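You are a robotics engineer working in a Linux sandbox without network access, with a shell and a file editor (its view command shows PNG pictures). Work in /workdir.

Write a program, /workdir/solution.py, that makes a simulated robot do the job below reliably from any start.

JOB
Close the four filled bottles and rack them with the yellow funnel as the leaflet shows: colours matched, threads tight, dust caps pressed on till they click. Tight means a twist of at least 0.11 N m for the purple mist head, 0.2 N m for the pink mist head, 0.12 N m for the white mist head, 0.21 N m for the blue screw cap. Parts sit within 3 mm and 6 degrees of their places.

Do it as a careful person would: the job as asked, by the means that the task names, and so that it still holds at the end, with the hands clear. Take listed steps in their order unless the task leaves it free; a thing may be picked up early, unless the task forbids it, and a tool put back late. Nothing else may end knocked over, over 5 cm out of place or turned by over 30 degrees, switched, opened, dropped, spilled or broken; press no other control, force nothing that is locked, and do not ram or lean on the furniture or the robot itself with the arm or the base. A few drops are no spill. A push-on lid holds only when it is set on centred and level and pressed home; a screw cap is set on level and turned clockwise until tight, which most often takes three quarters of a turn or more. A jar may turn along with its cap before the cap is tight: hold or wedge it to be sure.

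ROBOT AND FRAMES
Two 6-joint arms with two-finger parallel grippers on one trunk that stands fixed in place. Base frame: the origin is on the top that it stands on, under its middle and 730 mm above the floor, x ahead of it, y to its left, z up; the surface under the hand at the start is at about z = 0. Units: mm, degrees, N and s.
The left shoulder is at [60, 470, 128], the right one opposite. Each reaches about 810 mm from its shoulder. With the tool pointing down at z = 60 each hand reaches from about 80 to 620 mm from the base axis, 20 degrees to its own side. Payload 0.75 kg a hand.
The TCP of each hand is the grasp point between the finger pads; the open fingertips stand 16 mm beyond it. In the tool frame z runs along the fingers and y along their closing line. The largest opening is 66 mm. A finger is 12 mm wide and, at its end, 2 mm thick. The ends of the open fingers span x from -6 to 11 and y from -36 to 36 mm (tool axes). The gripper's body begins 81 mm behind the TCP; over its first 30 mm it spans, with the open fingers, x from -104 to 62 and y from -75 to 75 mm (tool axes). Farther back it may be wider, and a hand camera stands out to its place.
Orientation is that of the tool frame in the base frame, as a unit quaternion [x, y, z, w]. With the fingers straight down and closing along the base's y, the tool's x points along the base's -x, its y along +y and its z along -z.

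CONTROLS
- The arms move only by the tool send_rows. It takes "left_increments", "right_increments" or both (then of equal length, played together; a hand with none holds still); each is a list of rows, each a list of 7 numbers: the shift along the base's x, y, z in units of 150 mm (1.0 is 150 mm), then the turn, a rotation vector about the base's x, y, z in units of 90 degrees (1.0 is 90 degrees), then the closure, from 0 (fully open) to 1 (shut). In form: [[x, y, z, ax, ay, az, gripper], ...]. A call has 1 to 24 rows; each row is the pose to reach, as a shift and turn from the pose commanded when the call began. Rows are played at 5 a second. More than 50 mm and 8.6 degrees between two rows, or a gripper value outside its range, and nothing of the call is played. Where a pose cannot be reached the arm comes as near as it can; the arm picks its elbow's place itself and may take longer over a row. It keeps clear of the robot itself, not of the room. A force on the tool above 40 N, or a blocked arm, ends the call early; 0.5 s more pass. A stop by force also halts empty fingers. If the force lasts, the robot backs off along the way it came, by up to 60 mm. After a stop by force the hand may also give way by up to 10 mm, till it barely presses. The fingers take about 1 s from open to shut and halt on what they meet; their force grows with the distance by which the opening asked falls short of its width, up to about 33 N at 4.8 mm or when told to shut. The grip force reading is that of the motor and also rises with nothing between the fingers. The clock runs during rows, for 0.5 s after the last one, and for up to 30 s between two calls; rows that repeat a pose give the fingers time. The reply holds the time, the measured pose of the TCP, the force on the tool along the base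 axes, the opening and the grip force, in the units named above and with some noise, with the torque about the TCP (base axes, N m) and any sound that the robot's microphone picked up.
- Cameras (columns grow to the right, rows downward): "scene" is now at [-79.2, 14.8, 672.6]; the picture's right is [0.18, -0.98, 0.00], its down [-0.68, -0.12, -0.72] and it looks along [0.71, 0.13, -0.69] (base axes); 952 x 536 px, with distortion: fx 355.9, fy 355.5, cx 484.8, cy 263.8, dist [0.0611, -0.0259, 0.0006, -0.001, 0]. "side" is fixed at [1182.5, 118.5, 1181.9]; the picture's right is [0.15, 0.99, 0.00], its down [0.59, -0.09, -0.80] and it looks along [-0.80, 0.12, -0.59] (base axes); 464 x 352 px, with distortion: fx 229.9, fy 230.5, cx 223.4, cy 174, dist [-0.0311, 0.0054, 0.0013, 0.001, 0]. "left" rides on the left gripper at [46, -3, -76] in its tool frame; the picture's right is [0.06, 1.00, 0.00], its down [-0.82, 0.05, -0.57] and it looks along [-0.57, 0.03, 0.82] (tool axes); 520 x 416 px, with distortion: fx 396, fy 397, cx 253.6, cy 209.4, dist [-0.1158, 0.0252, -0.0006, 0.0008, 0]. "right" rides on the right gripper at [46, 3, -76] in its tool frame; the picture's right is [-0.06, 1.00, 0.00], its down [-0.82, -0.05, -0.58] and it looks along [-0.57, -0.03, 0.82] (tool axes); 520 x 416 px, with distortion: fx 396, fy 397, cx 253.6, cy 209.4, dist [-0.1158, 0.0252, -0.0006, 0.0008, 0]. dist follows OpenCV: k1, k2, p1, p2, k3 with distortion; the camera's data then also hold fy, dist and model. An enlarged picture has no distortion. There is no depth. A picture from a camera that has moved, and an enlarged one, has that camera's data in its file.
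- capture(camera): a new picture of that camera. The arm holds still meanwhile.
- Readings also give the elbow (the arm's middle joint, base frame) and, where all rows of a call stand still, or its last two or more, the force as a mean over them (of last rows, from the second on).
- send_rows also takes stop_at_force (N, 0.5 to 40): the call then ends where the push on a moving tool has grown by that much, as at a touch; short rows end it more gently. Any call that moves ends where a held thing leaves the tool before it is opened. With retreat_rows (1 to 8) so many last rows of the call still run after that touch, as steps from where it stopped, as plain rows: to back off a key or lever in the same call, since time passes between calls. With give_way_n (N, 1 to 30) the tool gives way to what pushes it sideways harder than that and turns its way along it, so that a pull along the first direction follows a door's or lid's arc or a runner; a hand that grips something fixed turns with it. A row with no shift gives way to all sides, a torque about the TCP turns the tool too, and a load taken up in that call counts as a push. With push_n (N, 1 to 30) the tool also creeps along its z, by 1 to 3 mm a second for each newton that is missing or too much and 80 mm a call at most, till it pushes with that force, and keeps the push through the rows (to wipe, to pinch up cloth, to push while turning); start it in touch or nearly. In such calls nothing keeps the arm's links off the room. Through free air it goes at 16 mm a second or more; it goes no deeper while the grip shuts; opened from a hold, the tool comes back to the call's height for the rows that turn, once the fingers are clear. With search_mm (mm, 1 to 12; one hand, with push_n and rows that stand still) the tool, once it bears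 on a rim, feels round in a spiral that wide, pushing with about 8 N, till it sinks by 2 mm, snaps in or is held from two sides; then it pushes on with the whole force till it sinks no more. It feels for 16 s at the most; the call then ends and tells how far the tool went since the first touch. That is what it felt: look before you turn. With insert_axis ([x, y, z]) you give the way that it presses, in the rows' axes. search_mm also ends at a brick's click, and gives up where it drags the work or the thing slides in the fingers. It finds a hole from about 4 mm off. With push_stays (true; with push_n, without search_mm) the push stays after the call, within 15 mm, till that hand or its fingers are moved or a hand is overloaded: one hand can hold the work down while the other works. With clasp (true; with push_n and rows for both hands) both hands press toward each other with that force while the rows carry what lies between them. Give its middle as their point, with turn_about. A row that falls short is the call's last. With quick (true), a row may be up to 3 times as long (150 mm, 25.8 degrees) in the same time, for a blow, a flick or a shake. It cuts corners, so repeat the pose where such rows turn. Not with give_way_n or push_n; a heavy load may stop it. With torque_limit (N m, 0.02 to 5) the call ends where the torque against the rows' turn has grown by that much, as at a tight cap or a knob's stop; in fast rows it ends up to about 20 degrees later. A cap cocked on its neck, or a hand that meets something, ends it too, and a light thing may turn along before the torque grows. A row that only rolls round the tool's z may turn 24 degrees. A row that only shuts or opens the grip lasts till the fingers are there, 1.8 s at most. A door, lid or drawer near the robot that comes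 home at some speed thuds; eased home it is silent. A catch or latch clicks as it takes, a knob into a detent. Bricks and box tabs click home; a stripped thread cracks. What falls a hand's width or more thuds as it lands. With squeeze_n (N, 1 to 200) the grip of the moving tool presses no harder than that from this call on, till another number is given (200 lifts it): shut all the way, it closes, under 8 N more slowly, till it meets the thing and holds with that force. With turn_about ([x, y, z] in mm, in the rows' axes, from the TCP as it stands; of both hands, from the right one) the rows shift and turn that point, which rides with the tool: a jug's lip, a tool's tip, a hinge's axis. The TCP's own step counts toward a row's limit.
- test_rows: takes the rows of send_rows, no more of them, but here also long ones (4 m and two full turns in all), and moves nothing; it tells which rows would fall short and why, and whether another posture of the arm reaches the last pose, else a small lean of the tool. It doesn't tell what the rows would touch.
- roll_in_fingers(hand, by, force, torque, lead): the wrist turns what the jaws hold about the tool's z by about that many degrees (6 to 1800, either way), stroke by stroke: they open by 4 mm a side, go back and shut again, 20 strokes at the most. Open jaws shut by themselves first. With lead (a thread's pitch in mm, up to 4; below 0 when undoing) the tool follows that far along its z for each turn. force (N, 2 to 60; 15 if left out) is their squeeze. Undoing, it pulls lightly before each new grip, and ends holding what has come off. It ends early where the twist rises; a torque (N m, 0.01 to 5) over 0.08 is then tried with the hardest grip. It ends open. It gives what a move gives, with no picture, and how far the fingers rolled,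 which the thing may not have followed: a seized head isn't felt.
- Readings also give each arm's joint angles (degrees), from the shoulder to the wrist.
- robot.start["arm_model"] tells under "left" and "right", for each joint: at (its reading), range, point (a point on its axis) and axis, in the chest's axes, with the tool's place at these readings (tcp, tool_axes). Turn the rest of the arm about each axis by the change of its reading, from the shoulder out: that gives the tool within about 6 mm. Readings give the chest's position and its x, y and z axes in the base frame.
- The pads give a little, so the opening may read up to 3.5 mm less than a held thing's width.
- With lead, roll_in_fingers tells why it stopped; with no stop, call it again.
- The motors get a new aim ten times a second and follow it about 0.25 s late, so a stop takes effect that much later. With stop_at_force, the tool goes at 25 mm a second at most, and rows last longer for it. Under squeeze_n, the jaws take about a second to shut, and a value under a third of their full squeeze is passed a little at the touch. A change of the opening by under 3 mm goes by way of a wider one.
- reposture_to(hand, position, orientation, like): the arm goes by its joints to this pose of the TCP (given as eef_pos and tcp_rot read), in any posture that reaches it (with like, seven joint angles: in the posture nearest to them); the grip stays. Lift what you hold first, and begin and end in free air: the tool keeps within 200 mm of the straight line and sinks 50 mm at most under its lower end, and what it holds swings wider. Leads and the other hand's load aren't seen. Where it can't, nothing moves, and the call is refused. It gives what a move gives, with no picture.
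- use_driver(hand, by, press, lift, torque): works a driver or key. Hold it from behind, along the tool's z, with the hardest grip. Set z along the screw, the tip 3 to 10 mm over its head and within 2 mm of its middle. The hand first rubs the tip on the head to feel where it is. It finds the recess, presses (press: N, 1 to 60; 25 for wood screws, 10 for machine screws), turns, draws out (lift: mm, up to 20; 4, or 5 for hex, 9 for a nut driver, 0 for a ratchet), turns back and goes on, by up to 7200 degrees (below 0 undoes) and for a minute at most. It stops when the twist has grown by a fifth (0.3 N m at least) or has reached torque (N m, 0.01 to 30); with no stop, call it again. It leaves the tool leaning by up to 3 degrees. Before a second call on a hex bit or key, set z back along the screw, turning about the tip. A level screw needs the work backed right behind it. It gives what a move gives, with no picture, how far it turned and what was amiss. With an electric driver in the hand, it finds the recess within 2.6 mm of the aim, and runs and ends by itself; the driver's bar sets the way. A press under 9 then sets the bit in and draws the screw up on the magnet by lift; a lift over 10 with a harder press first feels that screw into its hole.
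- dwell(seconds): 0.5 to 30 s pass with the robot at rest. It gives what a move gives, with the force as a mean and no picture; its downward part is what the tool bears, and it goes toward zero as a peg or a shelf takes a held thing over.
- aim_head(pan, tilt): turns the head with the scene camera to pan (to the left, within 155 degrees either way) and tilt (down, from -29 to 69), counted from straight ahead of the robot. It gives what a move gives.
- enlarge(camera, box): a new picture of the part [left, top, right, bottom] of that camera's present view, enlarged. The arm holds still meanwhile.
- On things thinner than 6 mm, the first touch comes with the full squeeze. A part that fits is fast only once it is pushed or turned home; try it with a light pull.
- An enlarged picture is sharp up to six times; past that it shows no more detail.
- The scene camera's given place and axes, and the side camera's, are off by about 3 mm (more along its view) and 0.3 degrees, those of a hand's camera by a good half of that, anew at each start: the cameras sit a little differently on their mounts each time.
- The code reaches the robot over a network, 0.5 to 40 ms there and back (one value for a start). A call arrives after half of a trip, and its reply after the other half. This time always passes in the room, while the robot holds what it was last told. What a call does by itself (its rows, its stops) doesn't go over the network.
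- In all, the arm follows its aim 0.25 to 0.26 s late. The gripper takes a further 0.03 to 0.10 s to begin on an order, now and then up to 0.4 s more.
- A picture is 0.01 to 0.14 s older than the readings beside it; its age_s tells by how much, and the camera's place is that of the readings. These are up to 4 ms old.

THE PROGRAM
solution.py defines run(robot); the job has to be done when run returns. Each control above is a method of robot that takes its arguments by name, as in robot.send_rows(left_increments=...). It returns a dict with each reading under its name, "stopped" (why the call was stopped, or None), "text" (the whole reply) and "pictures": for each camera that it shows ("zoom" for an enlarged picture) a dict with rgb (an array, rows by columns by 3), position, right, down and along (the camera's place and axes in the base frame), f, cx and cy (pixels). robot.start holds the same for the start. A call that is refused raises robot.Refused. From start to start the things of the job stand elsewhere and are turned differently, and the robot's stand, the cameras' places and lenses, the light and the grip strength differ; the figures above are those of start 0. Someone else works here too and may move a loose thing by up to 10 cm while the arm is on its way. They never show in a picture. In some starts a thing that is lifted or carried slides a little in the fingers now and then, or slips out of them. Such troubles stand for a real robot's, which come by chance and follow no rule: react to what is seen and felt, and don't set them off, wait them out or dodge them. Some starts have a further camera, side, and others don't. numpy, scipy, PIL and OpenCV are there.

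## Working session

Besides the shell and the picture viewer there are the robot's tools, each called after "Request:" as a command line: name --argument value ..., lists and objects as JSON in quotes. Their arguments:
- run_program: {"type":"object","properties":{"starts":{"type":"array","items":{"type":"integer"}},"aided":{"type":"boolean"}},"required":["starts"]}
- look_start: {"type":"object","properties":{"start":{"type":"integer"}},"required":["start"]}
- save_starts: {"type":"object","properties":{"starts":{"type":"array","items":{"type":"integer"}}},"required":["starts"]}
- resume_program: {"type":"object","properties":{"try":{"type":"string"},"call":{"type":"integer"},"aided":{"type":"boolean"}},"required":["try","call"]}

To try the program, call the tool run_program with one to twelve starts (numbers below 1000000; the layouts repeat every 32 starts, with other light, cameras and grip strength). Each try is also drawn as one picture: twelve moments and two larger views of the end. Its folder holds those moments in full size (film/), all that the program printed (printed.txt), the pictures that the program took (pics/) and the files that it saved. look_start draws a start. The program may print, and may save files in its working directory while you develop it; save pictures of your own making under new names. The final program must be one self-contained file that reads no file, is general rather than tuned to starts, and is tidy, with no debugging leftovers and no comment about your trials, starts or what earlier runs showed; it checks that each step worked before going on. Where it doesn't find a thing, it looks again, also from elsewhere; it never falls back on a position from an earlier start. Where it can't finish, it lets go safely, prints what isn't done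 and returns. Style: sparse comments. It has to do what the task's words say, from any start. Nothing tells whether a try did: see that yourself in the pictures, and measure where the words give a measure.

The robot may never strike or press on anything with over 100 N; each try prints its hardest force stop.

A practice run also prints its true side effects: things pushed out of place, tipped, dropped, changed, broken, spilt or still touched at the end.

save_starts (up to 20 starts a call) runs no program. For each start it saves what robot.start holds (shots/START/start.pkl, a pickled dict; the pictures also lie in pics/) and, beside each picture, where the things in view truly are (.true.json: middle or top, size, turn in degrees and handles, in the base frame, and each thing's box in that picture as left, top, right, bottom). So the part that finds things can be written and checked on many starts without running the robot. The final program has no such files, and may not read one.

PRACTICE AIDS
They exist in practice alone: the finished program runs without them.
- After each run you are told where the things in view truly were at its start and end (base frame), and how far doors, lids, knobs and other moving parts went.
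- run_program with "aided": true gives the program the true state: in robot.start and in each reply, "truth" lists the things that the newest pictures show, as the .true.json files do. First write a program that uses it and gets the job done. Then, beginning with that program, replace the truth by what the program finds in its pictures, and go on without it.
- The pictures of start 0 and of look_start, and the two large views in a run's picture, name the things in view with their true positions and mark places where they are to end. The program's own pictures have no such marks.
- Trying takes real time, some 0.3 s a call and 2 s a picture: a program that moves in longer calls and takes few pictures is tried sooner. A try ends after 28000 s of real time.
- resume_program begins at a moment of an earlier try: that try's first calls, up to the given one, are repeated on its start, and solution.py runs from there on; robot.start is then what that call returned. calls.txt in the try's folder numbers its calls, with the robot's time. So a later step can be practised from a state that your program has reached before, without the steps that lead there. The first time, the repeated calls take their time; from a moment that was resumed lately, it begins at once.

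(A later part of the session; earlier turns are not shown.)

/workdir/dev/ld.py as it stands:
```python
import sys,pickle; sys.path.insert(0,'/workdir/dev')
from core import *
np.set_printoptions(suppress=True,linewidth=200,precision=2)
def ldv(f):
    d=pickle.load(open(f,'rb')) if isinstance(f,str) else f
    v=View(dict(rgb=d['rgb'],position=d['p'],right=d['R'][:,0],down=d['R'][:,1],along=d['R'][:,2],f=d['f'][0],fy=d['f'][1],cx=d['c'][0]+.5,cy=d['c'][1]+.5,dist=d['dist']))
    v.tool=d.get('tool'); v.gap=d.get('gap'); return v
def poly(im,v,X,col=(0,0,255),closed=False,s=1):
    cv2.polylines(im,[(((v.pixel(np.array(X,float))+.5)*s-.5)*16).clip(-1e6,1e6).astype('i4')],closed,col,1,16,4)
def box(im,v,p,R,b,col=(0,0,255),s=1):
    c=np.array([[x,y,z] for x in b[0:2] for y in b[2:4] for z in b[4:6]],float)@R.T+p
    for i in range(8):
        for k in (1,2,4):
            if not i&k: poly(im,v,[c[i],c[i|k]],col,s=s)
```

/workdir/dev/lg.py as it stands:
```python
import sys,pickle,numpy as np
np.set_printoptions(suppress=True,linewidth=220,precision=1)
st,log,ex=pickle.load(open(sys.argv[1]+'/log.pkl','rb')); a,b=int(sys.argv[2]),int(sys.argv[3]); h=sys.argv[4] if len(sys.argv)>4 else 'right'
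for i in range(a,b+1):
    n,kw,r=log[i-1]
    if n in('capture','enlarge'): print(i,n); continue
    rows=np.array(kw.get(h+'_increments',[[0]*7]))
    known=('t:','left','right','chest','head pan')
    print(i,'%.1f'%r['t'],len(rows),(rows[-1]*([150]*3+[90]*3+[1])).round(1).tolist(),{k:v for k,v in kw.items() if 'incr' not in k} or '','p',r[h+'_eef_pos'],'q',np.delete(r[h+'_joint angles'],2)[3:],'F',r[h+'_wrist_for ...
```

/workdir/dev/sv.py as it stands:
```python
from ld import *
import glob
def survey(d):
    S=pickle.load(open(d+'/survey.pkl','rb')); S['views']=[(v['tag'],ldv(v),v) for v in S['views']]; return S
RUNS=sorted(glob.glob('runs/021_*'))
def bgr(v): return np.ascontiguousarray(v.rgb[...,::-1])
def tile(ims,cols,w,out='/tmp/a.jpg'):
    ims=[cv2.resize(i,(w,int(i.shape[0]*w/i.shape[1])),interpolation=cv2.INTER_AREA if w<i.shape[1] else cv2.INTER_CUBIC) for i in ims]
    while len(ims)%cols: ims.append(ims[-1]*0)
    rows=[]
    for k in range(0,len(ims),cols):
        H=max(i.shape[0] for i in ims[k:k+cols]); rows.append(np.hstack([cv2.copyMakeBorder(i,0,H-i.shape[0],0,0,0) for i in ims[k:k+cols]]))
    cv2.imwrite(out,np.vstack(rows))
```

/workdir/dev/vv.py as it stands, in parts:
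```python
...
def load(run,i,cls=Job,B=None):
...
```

```bash
cd /workdir && for s in 68 75 78 66; do echo "=== $s"; awk '/SCREW blue/{f=1;n=0} f{print; n++; if(n>17) exit}' runs/024_start$s/out.txt | cut -c1-120; done; echo == 83;  awk '/SCREW white/{f=1;n=0} f{print; n++; if(n>17) exit}' runs/024_start83/out.txt | cut -c1-120; ls runs/024_start68 runs/024_start68/film
```

```text
=== 68
367|552  SCREW blue screw cap w1692
370|556   shut gap 24.9 F[2 4 0]
372|561    roll 164 z 156.6 lean 1.1 Tz 0.03 F[4 7 15] 
380|572   shut gap 23.8 F[2 4 2]
382|576    roll 44 z 154.3 lean 2.1 Tz 0.16 F[0 3 8] 
384|579    roll 73 z 154.6 lean 3.3 Tz 0.21 F[-0 1 13] 
386|582    roll 101 z 154.7 lean 4.9 Tz 0.18 F[1 5 16] 
388|586    roll 129 z 154.8 lean 6.9 Tz 0.29 F[4 6 20] 
390|588   !! stopped in row 3 (right hand): the torque grew by the amount asked; the commanded pose is now the measured 
390|588    roll 138 z 154.7 lean 8.4 Tz -0.19 F[0 4 4] stopped in row 3 (right hand): the torque grew by the amount aske
398|596   fit v81 0.02*0.33 moved [1.1 3.4 0.0] e[136 12 128] t0/117
398|596 RECOVER Lost: the blue screw cap is not where it should be
399|598  find blue screw cap merit 0.86 v81
437|745 GAVE UP the blue screw cap was not found
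437|745 EXC Trouble('the blue screw cap was not found') trace:2044 work:1925 persist:2038 persist:1915 find:1991 find:14
=== 75
417|607  SCREW blue screw cap w1299
424|619   shut gap 24.0 F[-0 1 0]
426|624    roll 164 z 156.5 lean 0.3 Tz 0.05 F[1 2 10] 
432|632   shut gap 23.9 F[1 1 1]
434|637    roll 45 z 155.1 lean 0.5 Tz 0.14 F[1 0 11] 
436|641    roll 73 z 155.4 lean 3.2 Tz 0.25 F[2 5 21] 
438|645    roll 101 z 155.2 lean 5.3 Tz 0.19 F[2 10 17] 
440|649    roll 132 z 155.5 lean 6.4 Tz 0.13 F[1 2 9] 
442|652   !! stopped in row 3 (right hand): the torque grew by the amount asked; the commanded pose is now the measured 
442|652    roll 138 z 155.6 lean 8.1 Tz -0.12 F[1 3 5] stopped in row 3 (right hand): the torque grew by the amount aske
450|659   fit v88 0.02*0.27 moved [1.7 3.4 0.0] e[-141 -12 109] t0/90
450|659 RECOVER Lost: the blue screw cap is not where it should be
451|661  find blue screw cap merit 0.78 v88
455|667  found blue screw cap 0.21 e[36 211 -22] t90/90 v90
458|676   fit v91 0.16*0.03 moved [0.4 0.7 0.0] e[37 212 -22] t90/90
458|676 RECOVER Lost: the blue screw cap is not where it should be
459|679  find blue screw cap merit 0.21 v91
464|694  found blue screw cap 0.24 e[2 5 -14] t91/90 v93
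=== 78
568|904  SCREW blue screw cap w2702
576|917   shut gap 23.9 F[2 -2 0]
578|922    roll 164 z 155.1 lean 0.7 Tz 0.02 F[1 -3 10] 
583|930   shut gap 23.5 F[-1 2 0]
585|934    roll 44 z 153.9 lean 0.1 Tz 0.15 F[2 -3 17] 
587|937    roll 74 z 154.7 lean 2.8 Tz 0.16 F[-3 6 12] 
589|941    roll 103 z 154.8 lean 4.7 Tz 0.22 F[-0 1 17] 
591|943   !! stopped in row 3 (left hand): the torque grew by the amount asked; the commanded pose is now the measured o
591|943    roll 111 z 155.1 lean 6.1 Tz -0.15 F[0 -1 4] stopped in row 3 (left hand): the torque grew by the amount aske
598|950   fit v145 0.02*0.29 moved [-1.0 -0.5 0.0] e[30 72 16] t0/42
598|950 RECOVER Lost: the blue screw cap is not where it should be
599|952  find blue screw cap merit 0.69 v145
637|1101 EXC Abort('wall limit') round_of_looks:1408 look_at:1394 park:984 travel:974 follow:840 send:810 call:1961
=== 66
408|601  SCREW blue screw cap w1219
415|617   shut gap 26.1 F[2 8 4]
417|622    roll 163 z 154.0 lean 1.0 Tz 0.15 F[3 7 14] 
425|633   shut gap 24.7 F[-1 -1 1]
427|636    roll 44 z 150.7 lean 1.9 Tz 0.12 F[1 5 9] 
429|640    roll 74 z 149.1 lean 3.3 Tz 0.09 F[4 9 17] 
431|644    roll 104 z 148.9 lean 3.6 Tz 0.09 F[2 1 10] 
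433|647    roll 134 z 148.7 lean 3.2 Tz 0.08 F[2 4 14] 
435|650    roll 164 z 148.4 lean 3.5 Tz 0.10 F[3 7 16] 
443|661   shut gap 23.5 F[-2 -4 -0]
446|665    roll -135 z 151.0 lean 5.1 Tz 0.04 F[2 5 15] 
448|668    roll -105 z 150.7 lean 4.8 Tz 0.05 F[3 3 10] 
450|671    roll -75 z 150.3 lean 4.9 Tz 0.03 F[2 2 13] 
452|674    roll -46 z 150.1 lean 4.8 Tz 0.04 F[2 4 17] 
454|676    roll -15 z 149.9 lean 4.9 Tz 0.03 F[2 -0 11] 
456|679    roll 14 z 149.6 lean 4.9 Tz 0.07 F[3 6 20] 
458|682    roll 45 z 149.4 lean 4.8 Tz 0.12 F[-1 -4 8] 
460|686    roll 72 z 149.4 lean 6.5 Tz 0.33 F[4 8 21] 
== 83
406|624  SCREW white mist head w1288
411|631   shut gap 20.2 F[2 3 4]
413|636    roll 164 z 110.6 lean 0.1 Tz 0.01 F[1 3 12] 
420|646   shut gap 19.9 F[1 2 1]
422|650    roll 44 z 109.2 lean 1.0 Tz 0.11 F[-1 -0 8] 
424|654    roll 76 z 109.1 lean 2.8 Tz 0.20 F[-2 -3 16] 
426|658    roll 105 z 108.7 lean 4.7 Tz 0.23 F[-1 -3 22] 
428|662    roll 136 z 109.0 lean 6.2 Tz 0.30 F[-1 -5 17] 
434|671   shut gap 19.2 F[2 3 1]
437|674   !! stopped in row 3 (right hand): the torque grew by the amount asked; the commanded pose is now the measured 
437|674    roll -156 z 109.7 lean 7.4 Tz -0.15 F[-0 1 3] stopped in row 3 (right hand): the torque grew by the amount as
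443|679   fit v108 0.17*0.35 moved [-2.2 0.5 0.0] e[1 -3 -21] t0/12
443|679 RECOVER Lost: the white mist head is not where it should be
444|682  find white mist head merit 0.29 v108
486|857 GAVE UP the white mist head was not found
486|857 EXC Trouble('the white mist head was not found') trace:2044 work:1925 persist:2038 persist:1915 find:1991 find:1
runs/024_start68:
calls.txt
film
film.png
log.pkl
out.txt
pics
printed.txt
solution.py
v

runs/024_start68/film:
00_0s.png
01_27s.png
02_77s.png
03_106s.png
04_134s.png
05_187s.png
06_234s.png
07_323s.png
08_401s.png
09_495s.png
10_699s.png
11_745s.png
```

```bash
cd /workdir && ./py dev/lg.py runs/024_start68 386 398 | cut -c1-260; ./py dev/lg.py runs/024_start75 438 450 | cut -c1-260
```

```text
386 582.3 5 [0.0, 0.0, -0.2, 0.0, 0.6, -29.9, 1.0] {'torque_limit': 0.25} p [220.7, -31.2, 155.0] q [  0.6  81.1 101. ] F [1.3, 5.3, 16.4] Tz 0.18 gap 23.5 
387 583.4 3 [0.5, -1.6, 2.2, 1.9, -0.3, 0.9, 1.0]  p [220.0, -33.0, 154.9] q [  1.2  78.6 100.7] F [1.1, 6.6, 18.4] Tz 0.05 gap 23.5 
388 586.0 6 [0.0, 0.0, -0.2, -0.0, 1.4, -30.1, 1.0] {'torque_limit': 0.25} p [221.3, -33.5, 154.8] q [  1.3  78.3 129.3] F [3.7, 6.5, 20.5] Tz 0.29 gap 23.5 
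389 587.2 3 [1.9, -2.4, 5.4, 2.0, -0.6, 1.1, 1.0]  p [220.6, -34.9, 154.5] q [  1.6  76.1 129.2] F [1.8, 9.5, 16.0] Tz 0.11 gap 23.5 
390 588.5 6 [0.0, 0.0, -0.2, -0.0, 2.2, -30.4, 1.0] {'torque_limit': 0.25} p [220.9, -34.7, 154.4] q [  1.8  75.9 138.3] F [0.4, 4.1, 3.7] Tz -0.19 gap 23.5 stopped in row 3 (right hand): the torque grew by the amount asked; the commanded pose is now the me
391 589.6 3 [0.4, 15.5, 6.8, -7.5, -0.2, -1.0, 1.0]  p [220.7, -20.2, 162.9] q [ -1.1  88.4 140.8] F [-3.3, -8.3, -4.7] Tz 0.0 gap 23.5 
392 590.8 3 [-0.1, -0.0, -0.1, 0.2, -0.3, -0.0, 1.0]  p [221.1, -19.8, 156.3] q [ -1.3  88.4 140.8] F [0.8, -0.6, -2.4] Tz -0.01 gap 23.5 
393 591.9 3 [-0.1, -1.4, -0.7, -0.4, 0.1, -0.0, 1.0]  p [220.9, -19.9, 156.1] q [ -1.4  88.4 140.8] F [0.7, 2.8, -1.3] Tz 0.04 gap 23.5 
394 593.0 3 [0.7, -1.7, -0.4, -0.4, 0.0, -0.1, 1.0]  p [221.0, -21.5, 156.1] q [ -1.4  88.9 140.8] F [0.3, 4.5, -0.4] Tz 0.01 gap 23.5 
395 594.0 1 [0.0, 0.0, 0.0, 0.0, 0.0, 0.0, 0.4]  p [221.2, -22.4, 156.2] q [ -1.6  89.1 140.8] F [-1.7, -5.5, -4.0] Tz -0.02 gap 40.7 
396 595.7 6 [-0.6, -1.8, 44.8, -0.3, -0.1, -0.2, 0.4]  p [221.3, -23.0, 200.5] q [ -1.7  97.9 140.8] F [-0.6, -2.4, -1.2] Tz -0.02 gap 40.7 
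397 enlarge
398 capture
438 645.1 6 [0.0, 0.0, -0.2, 0.5, 1.6, -30.1, 1.0] {'torque_limit': 0.25} p [215.7, -22.5, 155.2] q [  0.2  78.4 101.3] F [2.4, 10.3, 17.0] Tz 0.19 gap 23.8 
439 646.3 3 [-0.7, -1.2, 3.6, 2.0, -0.4, 1.0, 1.0]  p [214.7, -24.7, 155.5] q [  0.3  76.6 101.4] F [1.3, 7.2, 17.1] Tz 0.04 gap 23.8 
440 649.2 6 [0.0, 0.0, -0.2, 0.5, 2.4, -30.5, 1.0] {'torque_limit': 0.25} p [215.4, -24.7, 155.6] q [  0.   76.3 131.6] F [1.2, 1.6, 9.3] Tz 0.13 gap 23.8 
441 650.3 3 [-0.2, -8.4, -6.1, 0.6, 0.8, 0.6, 1.0]  p [214.3, -29.5, 155.5] q [  1.3  74.1 130.7] F [2.3, 11.3, 19.4] Tz 0.05 gap 23.5 
442 651.6 6 [0.0, 0.0, -0.2, 0.5, 3.1, -30.0, 1.0] {'torque_limit': 0.25} p [214.2, -29.5, 155.5] q [  1.5  74.  138.5] F [1.2, 3.1, 5.1] Tz -0.12 gap 23.5 stopped in row 3 (right hand): the torque grew by the amount asked; the commanded pose is now the me
443 652.7 3 [1.9, 17.1, 7.1, -7.0, -0.5, -0.9, 1.0]  p [214.4, -13.9, 163.6] q [ -1.4  86.2 140.5] F [-4.0, -10.6, -5.1] Tz 0.05 gap 23.5 
444 653.8 3 [-0.0, -0.1, -0.0, 0.1, -0.1, 0.4, 1.0]  p [214.3, -12.9, 157.5] q [ -1.6  86.2 140.6] F [-2.4, -2.5, -3.2] Tz -0.01 gap 23.5 
445 655.0 3 [0.3, -0.0, 0.1, 0.0, -0.0, -0.1, 1.0]  p [214.2, -13.6, 156.2] q [ -1.6  86.1 140.6] F [-2.0, -5.7, -6.6] Tz 0.0 gap 23.5 
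446 656.1 3 [-1.4, -3.1, -8.0, -1.4, 0.6, -0.0, 1.0]  p [214.7, -14.3, 156.4] q [ -1.6  86.4 140.4] F [-1.2, -1.7, -2.2] Tz -0.04 gap 23.8 
447 657.0 1 [0.0, 0.0, 0.0, 0.0, 0.0, 0.0, 0.4]  p [215.0, -14.6, 156.2] q [ -1.6  86.4 140.4] F [0.6, 2.4, 0.7] Tz -0.09 gap 41.4 
448 658.8 6 [0.3, -2.2, 45.0, -0.3, 0.1, -0.1, 0.4]  p [214.8, -17.8, 195.7] q [ -1.6  95.9 140.4] F [-3.1, -7.9, -4.9] Tz -0.01 gap 41.4 
449 enlarge
450 capture
```

```bash
cd /workdir && cat > /tmp/a.py <<'E'
import pickle,sys
st,log,ex=pickle.load(open('runs/024_start68/log.pkl','rb'))
for i in range(360,399):
    n,kw,r=log[i-1]
    t=[x for x in r.get('truth',[]) if 'refill' in x['name'] or 'blue screw' in x['name']]
    print(i,n,[(x['name'][:6],x['centre'],x.get('tilt')) for x in t])
print(log[395][2]['text'])
E
./py /tmp/a.py | tail -42; ./py dev/vv.py 2 024:68:80,81 024:75:87,88; cat runs/024_start68/printed.txt | tail
```

```text
378 send_rows [('refill', [215.0, -15.0, 78.0], 0), ('blue s', [215.0, -15.0, 144.0], 0)]
379 send_rows [('refill', [215.0, -15.0, 78.0], 0), ('blue s', [215.0, -15.0, 144.0], 0)]
380 send_rows [('refill', [214.0, -15.0, 78.0], 0), ('blue s', [214.0, -15.0, 144.0], 0)]
381 send_rows [('refill', [214.0, -15.0, 78.0], 0), ('blue s', [214.0, -15.0, 144.0], 0)]
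382 send_rows [('refill', [213.0, -15.0, 78.0], 1), ('blue s', [211.0, -14.0, 143.0], 1)]
383 send_rows [('refill', [213.0, -18.0, 79.0], 3), ('blue s', [213.0, -22.0, 144.0], 3)]
384 send_rows [('refill', [214.0, -18.0, 79.0], 3), ('blue s', [214.0, -22.0, 144.0], 3)]
385 send_rows [('refill', [214.0, -19.0, 79.0], 4), ('blue s', [213.0, -24.0, 144.0], 4)]
386 send_rows [('refill', [214.0, -19.0, 79.0], 4), ('blue s', [214.0, -24.0, 144.0], 4)]
387 send_rows [('refill', [214.0, -20.0, 80.0], 5), ('blue s', [213.0, -26.0, 144.0], 5)]
388 send_rows [('refill', [215.0, -20.0, 80.0], 5), ('blue s', [215.0, -26.0, 144.0], 5)]
389 send_rows [('refill', [214.0, -21.0, 80.0], 6), ('blue s', [214.0, -28.0, 144.0], 6)]
390 send_rows [('refill', [214.0, -21.0, 80.0], 6), ('blue s', [214.0, -27.0, 144.0], 6)]
391 send_rows [('refill', [214.0, -15.0, 87.0], 1), ('blue s', [214.0, -14.0, 152.0], 1)]
392 send_rows [('refill', [214.0, -15.0, 80.0], 1), ('blue s', [214.0, -14.0, 145.0], 1)]
393 send_rows [('refill', [214.0, -15.0, 80.0], 1), ('blue s', [214.0, -14.0, 145.0], 1)]
394 send_rows [('refill', [214.0, -16.0, 80.0], 0), ('blue s', [214.0, -16.0, 145.0], 0)]
395 send_rows [('refill', [218.0, -15.0, 80.0], 3), ('blue s', [222.0, -15.0, 145.0], 3)]
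396 send_rows [('refill', [137.0, -16.0, 44.0], 117), ('blue s', [80.0, -25.0, 15.0], 117)]
397 enlarge [('refill', [137.0, -16.0, 44.0], 117), ('blue s', [80.0, -25.0, 15.0], 117)]
398 capture [('refill', [137.0, -16.0, 44.0], 117), ('blue s', [80.0, -25.0, 15.0], 117)]
t: 595.7
left_eef_pos: [275.7, 492.0, 329.3]
left_tcp_rot: [-0.003, 1.0, -0.009, 0.007]
left_wrist_force: [0.0, 0.1, 0.1]
left_torque: [-0.02, 0.01, -0.03]
left_finger_gap: 66.1
left_gripper_force: 0.1
left_joint angles: [-6.9, -24.0, 0.0, 94.0, 1.2, 109.4, -6.3]
left_elbow: [-7.3, 461.5, 425.3]
right_eef_pos: [221.3, -23.0, 200.5]
right_tcp_rot: [0.574, 0.818, -0.016, 0.02]
right_wrist_force: [-0.6, -2.4, -1.2]
right_torque: [-0.02, 0.03, -0.02]
right_finger_gap: 40.7
right_gripper_force: 0.0
right_joint angles: [70.9, 26.0, 0.0, 58.6, -1.7, 97.9, 140.8]
right_elbow: [119.9, -297.0, 375.7]
right joints allow a turn about the tool's z of: [30.0, -310.0]
chest position: [-0.1, 0.0, 128.0]
chest axes: [[1.0, 0.0, 0.0], [0.0, 1.0, 0.0], [0.0, 0.0, 1.0]]
head pan, tilt: [-15.0, 55.1]
the blue screw cap is not where it should be; trying again
```

View /tmp/a.jpg

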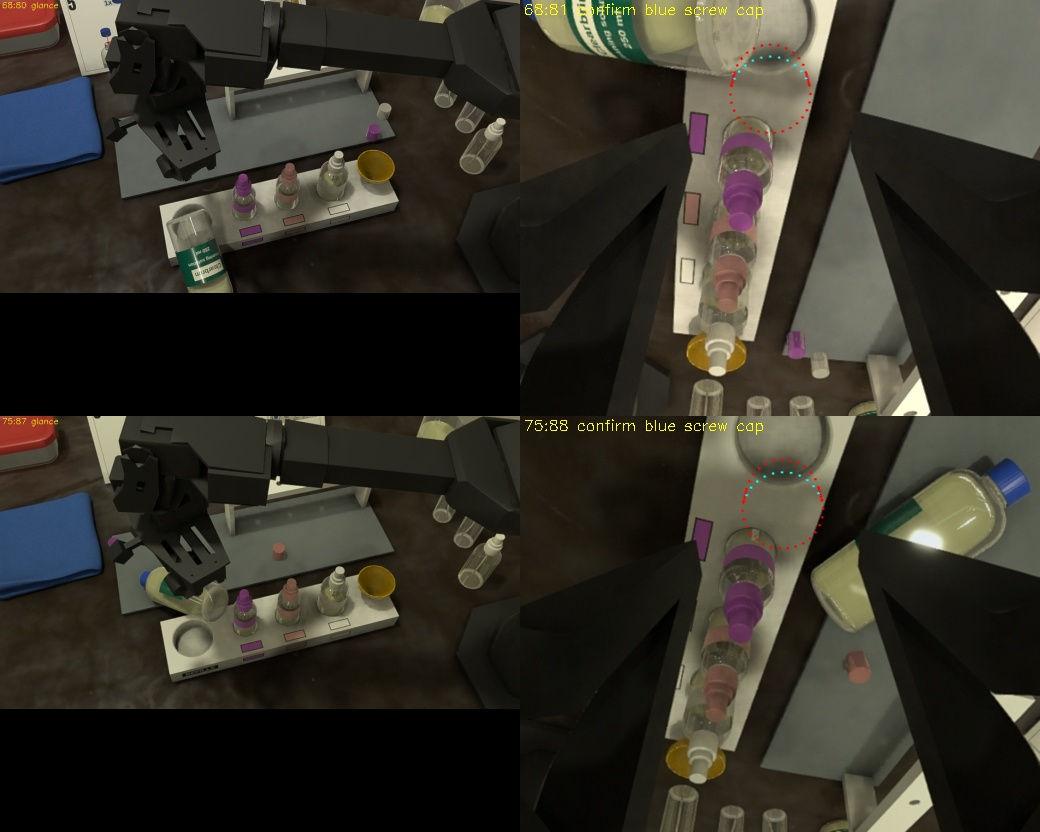

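```bash
cd /workdir && cat > dev/tt.py <<'E'
import pickle,sys,glob,numpy as np
from scipy.spatial.transform import Rotation
run=sorted(glob.glob('runs/%s_start%s'%tuple(sys.argv[1].split(':'))))[-1]
st,log,ex=pickle.load(open(run+'/log.pkl','rb'))
names=sys.argv[4].split(',')
for i in range(int(sys.argv[2]),min(int(sys.argv[3]),len(log))+1):
    n,kw,r=log[i-1]
    if n!='send_rows': print(i,n); continue
    h='left' if 'left_increments' in kw else 'right'
    rows=np.array(kw[h+'_increments'])
    t=[x for x in r.get('truth',[]) if any(k in x['name'] for k in names)]
    f=lambda v,n=0:' '.join('%.*f'%(n,x) for x in v)
    print(i,h[0],len(rows),'d',f(rows[-1][:6]*([150]*3+[90]*3)),'| p',f(r[h+'_eef_pos'],1),'q6 %.0f'%r[h+'_joint angles'][6],'F',f(r[h+'_wrist_force']),'Tz %.2f gap %.1f'%(r[h+'_torque'][2],r[h+'_finger_gap']),'|',' ; '.join('%s %s t%s y%s'%(x['name'][:3],f(x['centre']),x.get('tilt'),x.get('yaw',x.get('turn'))) for x in t),'STOP' if r['stopped'] else '')
E
./py dev/tt.py 024:75 432 448 "refill,blue screw"; ./py dev/tt.py 024:78 585 596 "refill,blue screw";  ./py dev/tt.py 024:83 418 441 "white-b,white mist"; python3 -c "
import pickle
st,log,ex=pickle.load(open('/workdir/runs/024_start83/log.pkl','rb'))
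print([x for x in log[420][2]['truth'] if 'white' in x['name']])"
```

```text
432 r 1 d 0 0 0 0 0 0 | p 215.3 -14.4 156.2 q6 -163 F 1 1 1 Tz -0.02 gap 23.9 | ref 214 -16 78 t0 y122.0 ; blu 214 -16 144 t0 y90.0 
433 r 3 d -0 -3 -17 -2 1 -0 | p 215.3 -14.8 155.9 q6 -163 F 1 3 14 Tz 0.00 gap 23.9 | ref 214 -16 78 t0 y122.0 ; blu 214 -16 144 t0 y90.0 
434 r 10 d 0 -0 -2 5 -5 -208 | p 214.9 -15.5 155.3 q6 45 F 1 0 11 Tz 0.14 gap 23.9 | ref 215 -16 78 t0 y17.0 ; blu 215 -16 143 t0 y-117.0 
435 r 3 d 1 -7 -4 2 1 1 | p 214.5 -20.8 155.6 q6 44 F 2 9 21 Tz 0.05 gap 23.9 | ref 214 -18 79 t2 y17.0 ; blu 214 -21 144 t2 y-117.0 
436 r 6 d 0 0 -0 1 1 -30 | p 214.2 -20.8 155.5 q6 73 F 2 5 21 Tz 0.25 gap 23.9 | ref 214 -18 79 t3 y-7.0 ; blu 214 -21 144 t3 y-146.0 
437 r 3 d 2 -1 6 3 -1 1 | p 214.5 -22.4 155.1 q6 72 F 2 8 18 Tz 0.05 gap 23.8 | ref 215 -18 79 t3 y-7.0 ; blu 214 -22 144 t3 y-146.0 
438 r 6 d 0 0 -0 1 2 -30 | p 215.7 -22.5 155.2 q6 101 F 2 10 17 Tz 0.19 gap 23.8 | ref 215 -19 79 t4 y-36.0 ; blu 215 -23 144 t4 y-175.0 
439 r 3 d -1 -1 4 2 -0 1 | p 214.7 -24.7 155.5 q6 101 F 1 7 17 Tz 0.04 gap 23.8 | ref 214 -20 79 t4 y-36.0 ; blu 214 -25 144 t5 y-175.0 
440 r 6 d 0 0 -0 1 2 -31 | p 215.4 -24.7 155.6 q6 132 F 1 2 9 Tz 0.13 gap 23.8 | ref 215 -20 79 t5 y-66.0 ; blu 215 -25 144 t5 y155.0 
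441 r 3 d -0 -8 -6 1 1 1 | p 214.3 -29.5 155.5 q6 131 F 2 11 19 Tz 0.05 gap 23.5 | ref 214 -22 80 t7 y-66.0 ; blu 214 -29 144 t7 y155.0 
442 r 6 d 0 0 -0 0 3 -30 | p 214.2 -29.5 155.5 q6 138 F 1 3 5 Tz -0.12 gap 23.5 | ref 214 -22 80 t7 y-65.0 ; blu 213 -29 144 t7 y147.0 STOP
443 r 3 d 2 17 7 -7 -1 -1 | p 214.4 -13.9 163.6 q6 140 F -4 -11 -5 Tz 0.05 gap 23.5 | ref 214 -15 87 t1 y-65.0 ; blu 214 -15 152 t1 y147.0 
444 r 3 d -0 -0 -0 0 -0 0 | p 214.3 -12.9 157.5 q6 141 F -2 -2 -3 Tz -0.01 gap 23.5 | ref 214 -15 81 t1 y-65.0 ; blu 214 -15 146 t1 y147.0 
445 r 3 d 0 -0 0 0 -0 -0 | p 214.2 -13.6 156.2 q6 141 F -2 -6 -7 Tz 0.00 gap 23.5 | ref 214 -16 80 t1 y-65.0 ; blu 213 -15 145 t1 y147.0 
446 r 3 d -1 -3 -8 -1 1 -0 | p 214.7 -14.3 156.4 q6 140 F -1 -2 -2 Tz -0.04 gap 23.8 | ref 214 -16 80 t0 y-65.0 ; blu 214 -16 145 t0 y147.0 
447 r 1 d 0 0 0 0 0 0 | p 215.0 -14.6 156.2 q6 140 F 1 2 1 Tz -0.09 gap 41.4 | ref 210 -17 81 t4 y-66.0 ; blu 206 -19 146 t4 y146.0 
448 r 6 d 0 -2 45 -0 0 -0 | p 214.8 -17.8 195.7 q6 140 F -3 -8 -5 Tz -0.01 gap 41.4 | ref 285 -15 45 t109 y-110.0 ; blu 329 28 24 t109 y-9.0 
585 l 10 d -0 -0 -2 -1 -2 -208 | p 231.2 43.4 151.7 q6 -44 F 2 -3 17 Tz 0.15 gap 23.5 | ref 235 47 78 t0 y-107.0 ; blu 235 47 143 t0 y176.0 
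586 l 3 d 3 -10 2 3 0 1 | p 233.0 36.6 152.2 q6 -45 F -5 11 11 Tz -0.02 gap 23.5 | ref 236 44 79 t3 y-107.0 ; blu 236 41 144 t3 y175.0 
587 l 6 d -0 0 -0 -0 1 -31 | p 234.0 36.5 152.1 q6 -74 F -3 6 12 Tz 0.16 gap 23.5 | ref 237 45 79 t3 y-134.0 ; blu 237 42 144 t3 y146.0 
588 l 3 d -3 -2 -6 3 0 1 | p 233.9 33.3 152.0 q6 -74 F -2 8 14 Tz 0.00 gap 23.5 | ref 237 43 79 t4 y-134.0 ; blu 237 39 144 t4 y146.0 
589 l 6 d -0 0 -0 -0 2 -30 | p 233.0 32.8 152.0 q6 -103 F -0 1 17 Tz 0.22 gap 23.5 | ref 236 43 79 t4 y-163.0 ; blu 236 38 144 t4 y117.0 
590 l 3 d 1 -6 1 1 0 1 | p 233.8 29.9 152.0 q6 -103 F -4 13 14 Tz 0.01 gap 23.5 | ref 236 42 80 t5 y-163.0 ; blu 237 36 144 t5 y117.0 
591 l 6 d -0 0 -0 -0 3 -30 | p 233.2 29.0 152.1 q6 -111 F 0 -1 4 Tz -0.15 gap 23.5 | ref 236 42 80 t6 y-164.0 ; blu 236 35 144 t6 y108.0 STOP
592 l 3 d -1 12 4 -7 -0 -1 | p 233.1 40.9 151.7 q6 -112 F 3 -8 6 Tz -0.04 gap 23.5 | ref 236 46 78 t0 y-164.0 ; blu 236 46 143 t0 y108.0 
593 l 3 d -0 -0 0 1 0 0 | p 232.8 41.2 151.9 q6 -112 F -2 2 -4 Tz -0.03 gap 23.5 | ref 235 47 78 t0 y-164.0 ; blu 236 46 143 t1 y108.0 
594 l 3 d -1 1 1 0 0 -0 | p 233.0 41.6 152.8 q6 -112 F 2 -5 0 Tz 0.01 gap 23.5 | ref 235 47 79 t1 y-164.0 ; blu 236 47 144 t1 y108.0 
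595 l 1 d 0 0 0 0 0 0 | p 233.0 41.6 152.8 q6 -112 F 2 -2 -2 Tz 0.01 gap 41.4 | ref 236 51 80 t3 y-163.0 ; blu 236 55 144 t3 y108.0 
596 l 6 d -0 0 46 -0 0 -0 | p 232.1 40.7 197.2 q6 -112 F 1 -4 1 Tz 0.01 gap 41.4 | ref 222 14 79 t42 y179.0 ; blu 206 -26 127 t42 y104.0 
418 r 3 d -1 -1 -0 -1 -0 0 | p 213.3 -218.4 112.1 q6 -162 F 0 1 -1 Tz -0.02 gap 33.7 | whi 214 -218 55 t0 y168.0 ; whi 214 -218 72 t0 y-50.0 
419 r 3 d -1 -1 0 0 1 1 | p 212.0 -219.9 112.1 q6 -163 F -1 -1 -2 Tz -0.02 gap 33.7 | whi 214 -218 55 t0 y168.0 ; whi 214 -218 72 t0 y-50.0 
420 r 1 d 0 0 0 0 0 0 | p 212.2 -220.0 112.2 q6 -164 F 1 2 1 Tz 0.00 gap 19.9 | whi 214 -219 55 t0 y168.0 ; whi 214 -219 73 t0 y-50.0 
421 r 3 d -3 -4 -8 -1 1 -0 | p 212.0 -220.1 111.9 q6 -164 F 3 4 15 Tz 0.01 gap 19.9 | whi 214 -219 55 t0 y168.0 ; whi 214 -219 72 t0 y-50.0 
422 r 10 d -0 -0 -2 -9 -4 -208 | p 210.6 -219.9 110.4 q6 44 F -1 -0 8 Tz 0.11 gap 19.9 | whi 213 -219 56 t2 y154.0 ; whi 212 -219 71 t2 y102.0 
423 r 3 d 0 4 -4 -3 0 1 | p 211.5 -217.3 110.3 q6 46 F -2 -5 13 Tz 0.05 gap 19.9 | whi 213 -218 56 t2 y153.0 ; whi 213 -217 71 t2 y101.0 
424 r 6 d -0 -0 -0 -1 -2 -31 | p 211.4 -217.1 110.2 q6 76 F -2 -3 16 Tz 0.20 gap 19.9 | whi 213 -217 56 t2 y126.0 ; whi 213 -217 71 t2 y71.0 
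425 r 3 d 0 4 -1 -2 -0 1 | p 212.4 -214.7 110.0 q6 77 F -2 -7 16 Tz 0.04 gap 19.8 | whi 213 -216 56 t3 y126.0 ; whi 213 -216 71 t3 y70.0 
426 r 5 d -0 -0 -0 -1 -2 -30 | p 212.7 -214.9 109.8 q6 105 F -1 -3 22 Tz 0.23 gap 19.6 | whi 214 -216 56 t3 y102.0 ; whi 214 -216 71 t3 y42.0 
427 r 3 d 0 5 2 -1 -0 1 | p 212.4 -212.5 110.4 q6 106 F -3 -10 14 Tz 0.07 gap 19.6 | whi 214 -215 56 t4 y102.0 ; whi 214 -214 72 t5 y42.0 
428 r 6 d -0 -0 -0 -1 -3 -30 | p 212.1 -211.9 110.1 q6 136 F -1 -5 17 Tz 0.30 gap 19.6 | whi 214 -215 56 t5 y83.0 ; whi 214 -214 72 t5 y13.0 
429 r 3 d 2 -7 7 7 -1 1 | p 213.2 -217.6 109.5 q6 132 F 2 1 10 Tz 0.06 gap 19.6 | whi 214 -217 55 t1 y82.0 ; whi 214 -217 71 t1 y13.0 
430 r 1 d 0 0 0 0 0 0 | p 212.7 -217.3 108.8 q6 132 F 2 2 2 Tz 0.00 gap 33.7 | whi 214 -218 55 t0 y82.0 ; whi 214 -218 71 t0 y13.0 
431 r 14 d 0 0 -0 7 -6 297 | p 211.1 -219.7 103.4 q6 -165 F -1 -1 -4 Tz -0.03 gap 33.7 | whi 214 -218 55 t0 y82.0 ; whi 214 -218 71 t0 y13.0 
432 r 3 d 0 -0 0 0 0 -1 | p 212.0 -218.8 105.5 q6 -165 F 2 4 0 Tz 0.02 gap 33.7 | whi 214 -218 55 t0 y82.0 ; whi 214 -218 71 t0 y13.0 
433 r 3 d 2 -1 5 1 -1 0 | p 213.2 -219.1 111.1 q6 -166 F 1 1 -0 Tz -0.04 gap 33.7 | whi 214 -218 55 t0 y82.0 ; whi 214 -218 71 t0 y13.0 
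434 r 1 d 0 0 0 0 0 0 | p 213.9 -219.8 111.2 q6 -166 F 2 3 1 Tz 0.01 gap 19.2 | whi 215 -219 56 t1 y82.0 ; whi 215 -219 71 t1 y13.0 
435 r 3 d -2 -4 -8 -1 1 0 | p 213.7 -220.0 110.8 q6 -166 F 2 4 14 Tz 0.02 gap 19.2 | whi 214 -219 55 t1 y82.0 ; whi 214 -219 71 t1 y13.0 
436 r 3 d 0 15 1 -8 -1 0 | p 212.8 -210.4 111.0 q6 -160 F -4 -8 10 Tz -0.06 gap 19.2 | whi 214 -215 56 t5 y82.0 ; whi 214 -213 72 t6 y12.0 
437 r 5 d -0 -0 -0 -1 -4 -29 | p 212.8 -210.2 110.8 q6 -156 F -0 1 3 Tz -0.15 gap 19.3 | whi 214 -215 56 t5 y81.0 ; whi 214 -214 72 t5 y11.0 STOP
438 r 3 d 0 -7 2 8 -0 -1 | p 213.4 -218.0 110.0 q6 -161 F 4 4 2 Tz 0.06 gap 19.5 | whi 214 -218 55 t0 y81.0 ; whi 214 -218 71 t1 y11.0 
439 r 3 d -0 -0 -0 -0 -0 1 | p 212.9 -218.7 110.9 q6 -161 F 2 1 0 Tz -0.04 gap 19.4 | whi 214 -218 56 t1 y81.0 ; whi 214 -218 72 t1 y11.0 
440 r 1 d 0 0 0 0 0 0 | p 212.3 -218.2 111.0 q6 -162 F 1 0 -2 Tz -0.04 gap 36.1 | whi 216 -220 57 t5 y81.0 ; whi 217 -221 72 t5 y10.0 
441 r 6 d -1 0 45 0 0 1 | p 212.2 -216.9 157.4 q6 -162 F 2 2 0 Tz 0.04 gap 35.9 | whi 213 -218 77 t12 y78.0 ; whi 211 -215 92 t12 y8.0 
[{'name': 'white-banded bottle', 'centre': [214.0, -219.0, 55.0], 'size': [38.0, 38.0, 94.0], 'yaw': 168.0, 'tilt': 0, 'foot_top_z': [8.0, 103.0]}, {'name': 'white mist head', 'centre': [214.0, -219.0, 72.0], 'size': [21.0, 21.0, 105.0], 'yaw': -50.0, 'tilt': 0, 'foot_top_z': [20.0, 125.0]}, {'name': 'white dust cap', 'centre': [319.0, -179.0, 19.0], 'size': [19.0, 19.0, 22.0], 'yaw': -26.0, 'tilt': 0, 'foot_top_z': [8.0, 31.0]}, {'name': 'white spray button', 'centre': [212.0, -455.0, 109.0], 'handles': [[212.0, -455.0, 115.0]], 'moves': 'slides', 'axis': [0.0, 0.0, -1.0], 'now': -0.0, 'shut_open': [0.0, 5.0]}, {'name': 'white spray head', 'centre': [212.0, -455.0, 77.0], 'size': [21.0, 21.0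, 51.0], 'yaw': 70.0, 'tilt': 0, 'foot_top_z': [52.0, 103.0]}, {'name': 'white-topped spray bottle', 'centre': [212.0, -455.0, 47.0], 'size': [38.0, 38.0, 94.0], 'yaw': 70.0, 'tilt': 0, 'foot_top_z': [0.0, 95.0]}]
```

```bash
cd /workdir && cat > dev/hk.py <<'E'
import pickle,sys,glob,numpy as np
for run in sorted(glob.glob('runs/%s_start*'%sys.argv[1])):
    try: st,log,ex=pickle.load(open(run+'/log.pkl','rb'))
    except: continue
    out=[]
    for i in range(1,len(log)):
        n,kw,r=log[i]; r0=log[i-1][2]
        if n!='send_rows': continue
        h='left' if 'left_increments' in kw else 'right'
        g0=None
        for j in range(i-1,0,-1):
            if h+'_finger_gap' in log[j][2]: g0=log[j][2][h+'_finger_gap']; r0=log[j][2]; break
        if g0 and r[h+'_finger_gap']-g0>6 and g0<27 and g0>15:
            p=np.array(r[h+'_eef_pos'])
            T={x['name']:x for x in r.get('truth',[])}; T0={x['name']:x for x in r0.get('truth',[])}
            c=[k for k in T if k in T0 and ('mist' in k or 'cap' in k) and 'centre' in T[k] and np.hypot(*(np.array(T0[k]['centre'])-p)[:2])<16 and abs(T0[k]['centre'][2]-p[2])<50]
            for k in c[-1:]:
                d=np.hypot(*(np.array(T[k]['centre'])-T0[k]['centre'])[:2])
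                out.append('%d:%s%s g%.1f d%.0f t%d%s'%(i+1,k[:2],k.split()[1][0],g0,d,T[k]['tilt'],'!!' if d>2.9 else ''))
    print(run[-2:],' | '.join(out))
E
./py dev/hk.py 024
```

```text
64 193:pum g19.3 d1 t0 | 202:pum g19.0 d3 t0!! | 224:pum g18.8 d1 t0 | 382:whm g19.6 d1 t0 | 388:whm g19.8 d1 t0 | 402:whm g19.7 d1 t0 | 419:whm g19.2 d3 t0!! | 474:bls g23.9 d0 t0 | 488:bls g24.5 d2 t0 | 506:bls g23.7 d1 t0 | 537:pud g18.2 d1 t0
66 186:pum g19.4 d1 t0 | 192:pum g19.2 d1 t0 | 205:pum g19.3 d0 t0 | 216:pum g18.9 d1 t0 | 243:pim g19.2 d0 t0 | 249:pim g18.9 d5 t4!! | 265:pim g19.5 d2 t0 | 279:pim g18.9 d1 t0 | 312:whm g19.5 d3 t0!! | 322:whm g19.7 d0 t0 | 338:whm g19.4 d1 t0 | 350:whm g19.6 d1 t0 | 388:bls g24.5 d5 t35!! | 419:bls g25.7 d4 t34!! | 437:bls g23.6 d4 t0!! | 466:bls g23.5 d1 t0 | 514:pud g17.9 d1 t0 | 548:pid g18.1 d1 t0 | 581:whd g18.5 d1 t0
68 182:pum g19.5 d1 t0 | 192:pum g19.2 d1 t0 | 208:pum g19.2 d3 t3!! | 222:pum g19.1 d1 t0 | 251:pim g19.2 d1 t0 | 261:pim g19.2 d0 t0 | 273:pim g18.7 d1 t0 | 288:pim g18.8 d0 t0 | 315:whm g19.8 d1 t0 | 322:whm g19.0 d0 t0 | 335:whm g18.9 d0 t0 | 367:bls g24.4 d1 t0 | 374:bls g24.4 d4 t0!! | 395:bls g23.5 d8 t3!!
69 47:pid g18.2 d1 t90 | 66:pid g18.3 d0 t0 | 247:pum g19.7 d1 t0 | 254:pum g19.2 d4 t5!! | 270:pum g19.3 d2 t0 | 282:pum g19.3 d1 t0 | 342:pim g19.0 d0 t0 | 353:pim g19.2 d1 t0 | 368:pim g18.9 d0 t0 | 381:pim g19.0 d1 t0 | 407:whm g18.9 d1 t0 | 416:whm g19.8 d0 t0 | 428:whm g19.6 d1 t0 | 440:whm g19.0 d1 t0 | 525:bls g23.9 d4 t0!! | 594:bls g24.2 d1 t0 | 633:bls g24.1 d2 t0 | 640:bls g23.9 d2 t0 | 657:bls g23.6 d6 t0!! | 734:pud g18.2 d5 t0!! | 762:pud g18.0 d1 t0 | 792:pid g17.9 d1 t0 | 827:whd g18.1 d1 t0
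75 198:pum g19.3 d3 t10!! | 212:pum g19.1 d4 t4!! | 227:pum g19.0 d1 t0 | 267:pim g18.9 d0 t0 | 277:pim g19.0 d5 t5!! | 290:pim g18.7 d1 t0 | 305:pim g18.5 d0 t0 | 332:whm g19.2 d1 t0 | 338:whm g19.9 d1 t0 | 351:whm g20.0 d1 t0 | 364:whm g19.0 d0 t0 | 417:bls g24.5 d1 t0 | 428:bls g24.0 d2 t0 | 447:bls g23.8 d9 t4!! | 541:pud g18.1 d3 t0!! | 573:pid g18.2 d2 t0 | 605:whd g18.4 d0 t0
76 
78 48:bls g23.7 d1 t90 | 69:bls g23.9 d1 t90 | 88:bls g24.5 d3 t90!! | 110:bls g24.7 d0 t0 | 135:whd g18.4 d3 t90!! | 157:whd g18.0 d0 t0 | 321:pum g19.0 d0 t0 | 327:pum g19.7 d1 t0 | 346:pum g19.3 d1 t0 | 372:pim g19.0 d0 t0 | 380:pim g18.9 d1 t0 | 394:pim g18.8 d2 t0 | 405:pim g19.0 d1 t0 | 568:bls g23.4 d1 t0 | 580:bls g23.9 d2 t0 | 595:bls g23.5 d8 t3!!
82 151:pid g18.4 d1 t89 | 171:pid g17.8 d1 t89 | 248:pum g19.1 d0 t0 | 257:pum g18.9 d4 t5!! | 276:pum g19.0 d1 t0 | 312:pim g19.3 d1 t0 | 320:pim g18.9 d1 t0 | 333:pim g19.0 d1 t0 | 348:pim g18.9 d1 t0 | 386:whm g19.6 d5 t0!! | 394:whm g19.6 d1 t0 | 410:whm g19.8 d2 t0 | 426:whm g19.1 d1 t0 | 508:bls g24.6 d0 t0 | 531:bls g24.4 d1 t0 | 538:bls g24.7 d1 t0 | 559:bls g24.5 d2 t0 | 592:pud g17.9 d0 t0 | 626:pid g18.7 d3 t0!! | 706:whd g18.2 d212 t166!!
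83 51:whd g18.5 d2 t90 | 71:whd g18.5 d0 t0 | 202:pid g18.3 d1 t90 | 224:pid g21.6 d0 t89 | 244:pid g17.7 d0 t0 | 296:pum g19.2 d1 t0 | 302:pum g19.2 d0 t0 | 320:pum g18.8 d1 t0 | 347:pim g19.2 d0 t0 | 354:pim g19.0 d0 t0 | 368:pim g18.8 d0 t0 | 380:pim g18.8 d1 t0 | 406:whm g19.4 d1 t0 | 415:whm g20.2 d1 t0 | 430:whm g19.6 d1 t0 | 440:whm g19.4 d4 t5!!
95 
```

```bash
cd /workdir && cat dev/pl.py dev/ld.py; sed -n 1,292p src/20_view.py | grep -n "^class\|^def\|    def\|^[A-Z_]* =" ; sed -n '/^class Fixture/,/^def make_leaflet/p' src/20_view.py
```

```text
# plans every step of all layouts from the truth
from ca import *
from lay import things
import sys
def world(s,cls=Job):
    st=pickle.load(open(f'shots/{s}/start.pkl','rb'))
    class Fake: start=st
    B=cls(Fake()); T=things(s)
    yb=[T[n]['centre'][1]+d for n,d in(('white mist head',0),('purple mist head',55),('pink mist head',110)) if n in T][0]; yb=round((yb+90)/50)*50-90
    B.rack.place(vec(210,yb,0)); B.board.place(vec(365,yb,0)); B.leaflet.place(vec(545,yb+30,0))
    for n,y in(('white',0),('purple',-55),('pink',-110)): B.parts[n+' mist head'].p=B.board.point(40,y,22)
    for n,(x,y) in {'green-capped supply':(444,yb-349),'purple spare sprayer':(339,yb-333),'pink spare sprayer':(282,yb-342),'white spare sprayer':(212,yb-315),'blue spare sprayer':(220,350),'green spare sprayer':(330,370)}.items(): B.parts[n].p=vec(x,y,0)
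    for P in B.wanted:
        if P.shape is HEAD or P.name not in T: continue
        t=T[P.name]; c=vec(*t['centre']); ax=UP
        if t['tilt']>5 and 'bottle' in P.name: ax=about(1,rad(t['tilt'])*np.sign(210-c[0]))@UP
        elif t['tilt']>60: ax=about(2,rad(t['yaw']))@vec(1,0,0)
        elif t['tilt']>5: ax=about(1,rad(t['tilt'])*np.sign(c[0]-365))@UP
        P.p=c-ax*P.shape.height/2; P.axis=ax
    for a in B.arms: a.q=a.joints_for(B.parking(a),DOWN)[0]
    return B
def show(pl): return '%s%d/%.0f'%(pl.arm.name[0],np.degrees(pl.tilt).round(),pl.cost)+'n'*(pl.hold.cost>0)
if __name__=='__main__':
  for s in range(int(sys.argv[1]),32,2):
    B=world(s); out=[]; t0=time.time()
    for n in sum(STEPS,[]):
        P=B.parts[n]; nm=n[:3]+n.split()[-1][0].upper()
        if P.p is None: out.append(nm+' ?'); P.p=B.seat(P).p; continue
        pl=B.plan(P,B.seat(P)) if angle_between(P.axis,UP)<50 else None
        if pl: out.append(nm+' '+show(pl))
        else:
            r='FAIL'
            for rest in B.resting_places(P):
                a=B.plan(P,rest); b=a and B.plan(P.moved(rest.p,UP),B.seat(P))
                if b: r=show(a)+'>'+show(b); break
            out.append(nm+' [t%.0f %s]'%(angle_between(P.axis,UP),r))
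        P.p,P.axis=B.seat(P).p-UP*4.5*(n in TIGHT),UP
    print(s,'%.0fs'%(time.time()-t0),*out,flush=True)
import sys,pickle; sys.path.insert(0,'/workdir/dev')
from core import *
np.set_printoptions(suppress=True,linewidth=200,precision=2)
def ldv(f):
    d=pickle.load(open(f,'rb')) if isinstance(f,str) else f
    v=View(dict(rgb=d['rgb'],position=d['p'],right=d['R'][:,0],down=d['R'][:,1],along=d['R'][:,2],f=d['f'][0],fy=d['f'][1],cx=d['c'][0]+.5,cy=d['c'][1]+.5,dist=d['dist']))
    v.tool=d.get('tool'); v.gap=d.get('gap'); return v
def poly(im,v,X,col=(0,0,255),closed=False,s=1):
    cv2.polylines(im,[(((v.pixel(np.array(X,float))+.5)*s-.5)*16).clip(-1e6,1e6).astype('i4')],closed,col,1,16,4)
def box(im,v,p,R,b,col=(0,0,255),s=1):
    c=np.array([[x,y,z] for x in b[0:2] for y in b[2:4] for z in b[4:6]],float)@R.T+p
    for i in range(8):
        for k in (1,2,4):
            if not i&k: poly(im,v,[c[i],c[i|k]],col,s=s)
3:class View:
6:    def __init__(self, picture):
19:    def pixel(self, X, p=None, R=None):
28:    def ray(self, u):
33:    def at_height(self, u, z):
37:    def sees(self, u):
40:    def scale(self, X):
44:    def paint(self, colour):
51:    def block(self, points):
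55:def ramp(x, zero, one):
59:def likeness(tones, colour):
80:def sample(image, u, outside=np.nan):
88:def outline(x0, x1, y0, y1, z, step=5, bright=1):
98:def hole(x, y, z, radius):
103:class Fixture:
106:    def __init__(self, edges, boxes, lean=0.0):
112:    def place(self, pose):
118:    def point(self, *own):
121:    def own(self, X):
124:    def bounds(self):
128:    def distance(self, X):
133:    def hides(self, X, eye, margin=0.0):
146:RACK_HOLES = {"label": (125, 27.5), "purple": (50, 16.6), "pink": (-12, 16.6), "white": (-78, 19.7),
148:STAND_HOLES = 0, -55, -110, -175
151:def make_rack():
157:def make_board():
163:def make_leaflet():
167:def edge_normals(view, edges, p=None, R=None):
174:def peak(slope, steps, reach, cap, favour=1.0):
186:def edge_offsets(view, u, n, reach):
194:def robust_step(J, offset, scale, prior, pull, noise):
203:def gradients(grey, blur):
208:def edge_support(slope, u, n):
212:def best_apart(scores, places, apart, count):
221:def likely_turns(view, edges):
233:def locate_camera(view, edges, doubt, reaches):
251:def search_fixture(view, fixture, xs, ys):
268:def fit_fixtures(view, fixtures, reaches, camera_doubt, hidden=lambda X: False):
class Fixture:
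    """A rigid landmark that stands on the table: its edges and boxes in its own frame."""

    def __init__(self, edges, boxes, lean=0.0):
        self.own_edges = np.concatenate(edges)
        self.lean = about(1, lean)
        self.boxes = [(vec(*b[::2]), vec(*b[1::2])) for b in boxes]
        self.place(np.zeros(3))

    def place(self, pose):
        self.pose = pose
        self.p, self.R = vec(pose[0], pose[1], 0), about(2, pose[2]) @ self.lean
        self.edges = self.own_edges @ self.R.T
        self.edges[:, 0] += self.p

    def point(self, *own):
        return self.p + self.R @ vec(*own)

    def own(self, X):
        return (X - self.p) @ self.R

    def bounds(self):
        corners = vec(*[c for box in self.boxes for c in itertools.product(*zip(*box))]) @ self.R.T + self.p
        return corners.min(0), corners.max(0)

    def distance(self, X):
        X = self.own(X)
        gaps = [np.maximum(lo - X, X - hi) for lo, hi in self.boxes]
        return np.min([norm(np.maximum(g, 0)) + np.minimum(g.max(-1), 0) for g in gaps], 0)

    def hides(self, X, eye, margin=0.0):
        X = self.own(X)
        X, d = np.moveaxis(X, -1, 0).copy(), np.moveaxis(self.own(eye) - X + 1e-9, -1, 0).copy()
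        hidden = np.zeros(X.shape[1:], bool)
        for lo, hi in self.boxes:
            enter, leave = 0, 1
            for k in range(3):
                a, b = (lo[k] - margin - X[k]) / d[k], (hi[k] + margin - X[k]) / d[k]
                enter, leave = np.maximum(enter, np.minimum(a, b)), np.minimum(leave, np.maximum(a, b))
            hidden |= enter < leave
        return hidden


RACK_HOLES = {"label": (125, 27.5), "purple": (50, 16.6), "pink": (-12, 16.6), "white": (-78, 19.7),
              "yellow": (-140, 6.5)}
STAND_HOLES = 0, -55, -110, -175


def make_rack():
    labels = [outline(-36, -24, y - 15, y + 15, 32, 4, -1) for y in (50, -12, -78)]
    holes = [hole(4, y, 31.3, radius + 0.6) for y, radius in RACK_HOLES.values()]
    return Fixture([outline(-40, 40, -165, 165, 32)] + labels + holes, [(-40, 40, -165, 165, 0, 32)])


def make_board():
    edges = [outline(-74.5, 74.5, -219.7, 219.7, 7.4, 6), outline(22, 58, -210, 30, 93.8)]
    return Fixture(edges, [(-75, 75, -220, 220, 0, 8), (22, 58, -210, 30, 82, 94),
                           (22, 58, 22, 30, 0, 82), (22, 58, -210, -202, 0, 82)])


def make_leaflet():
```

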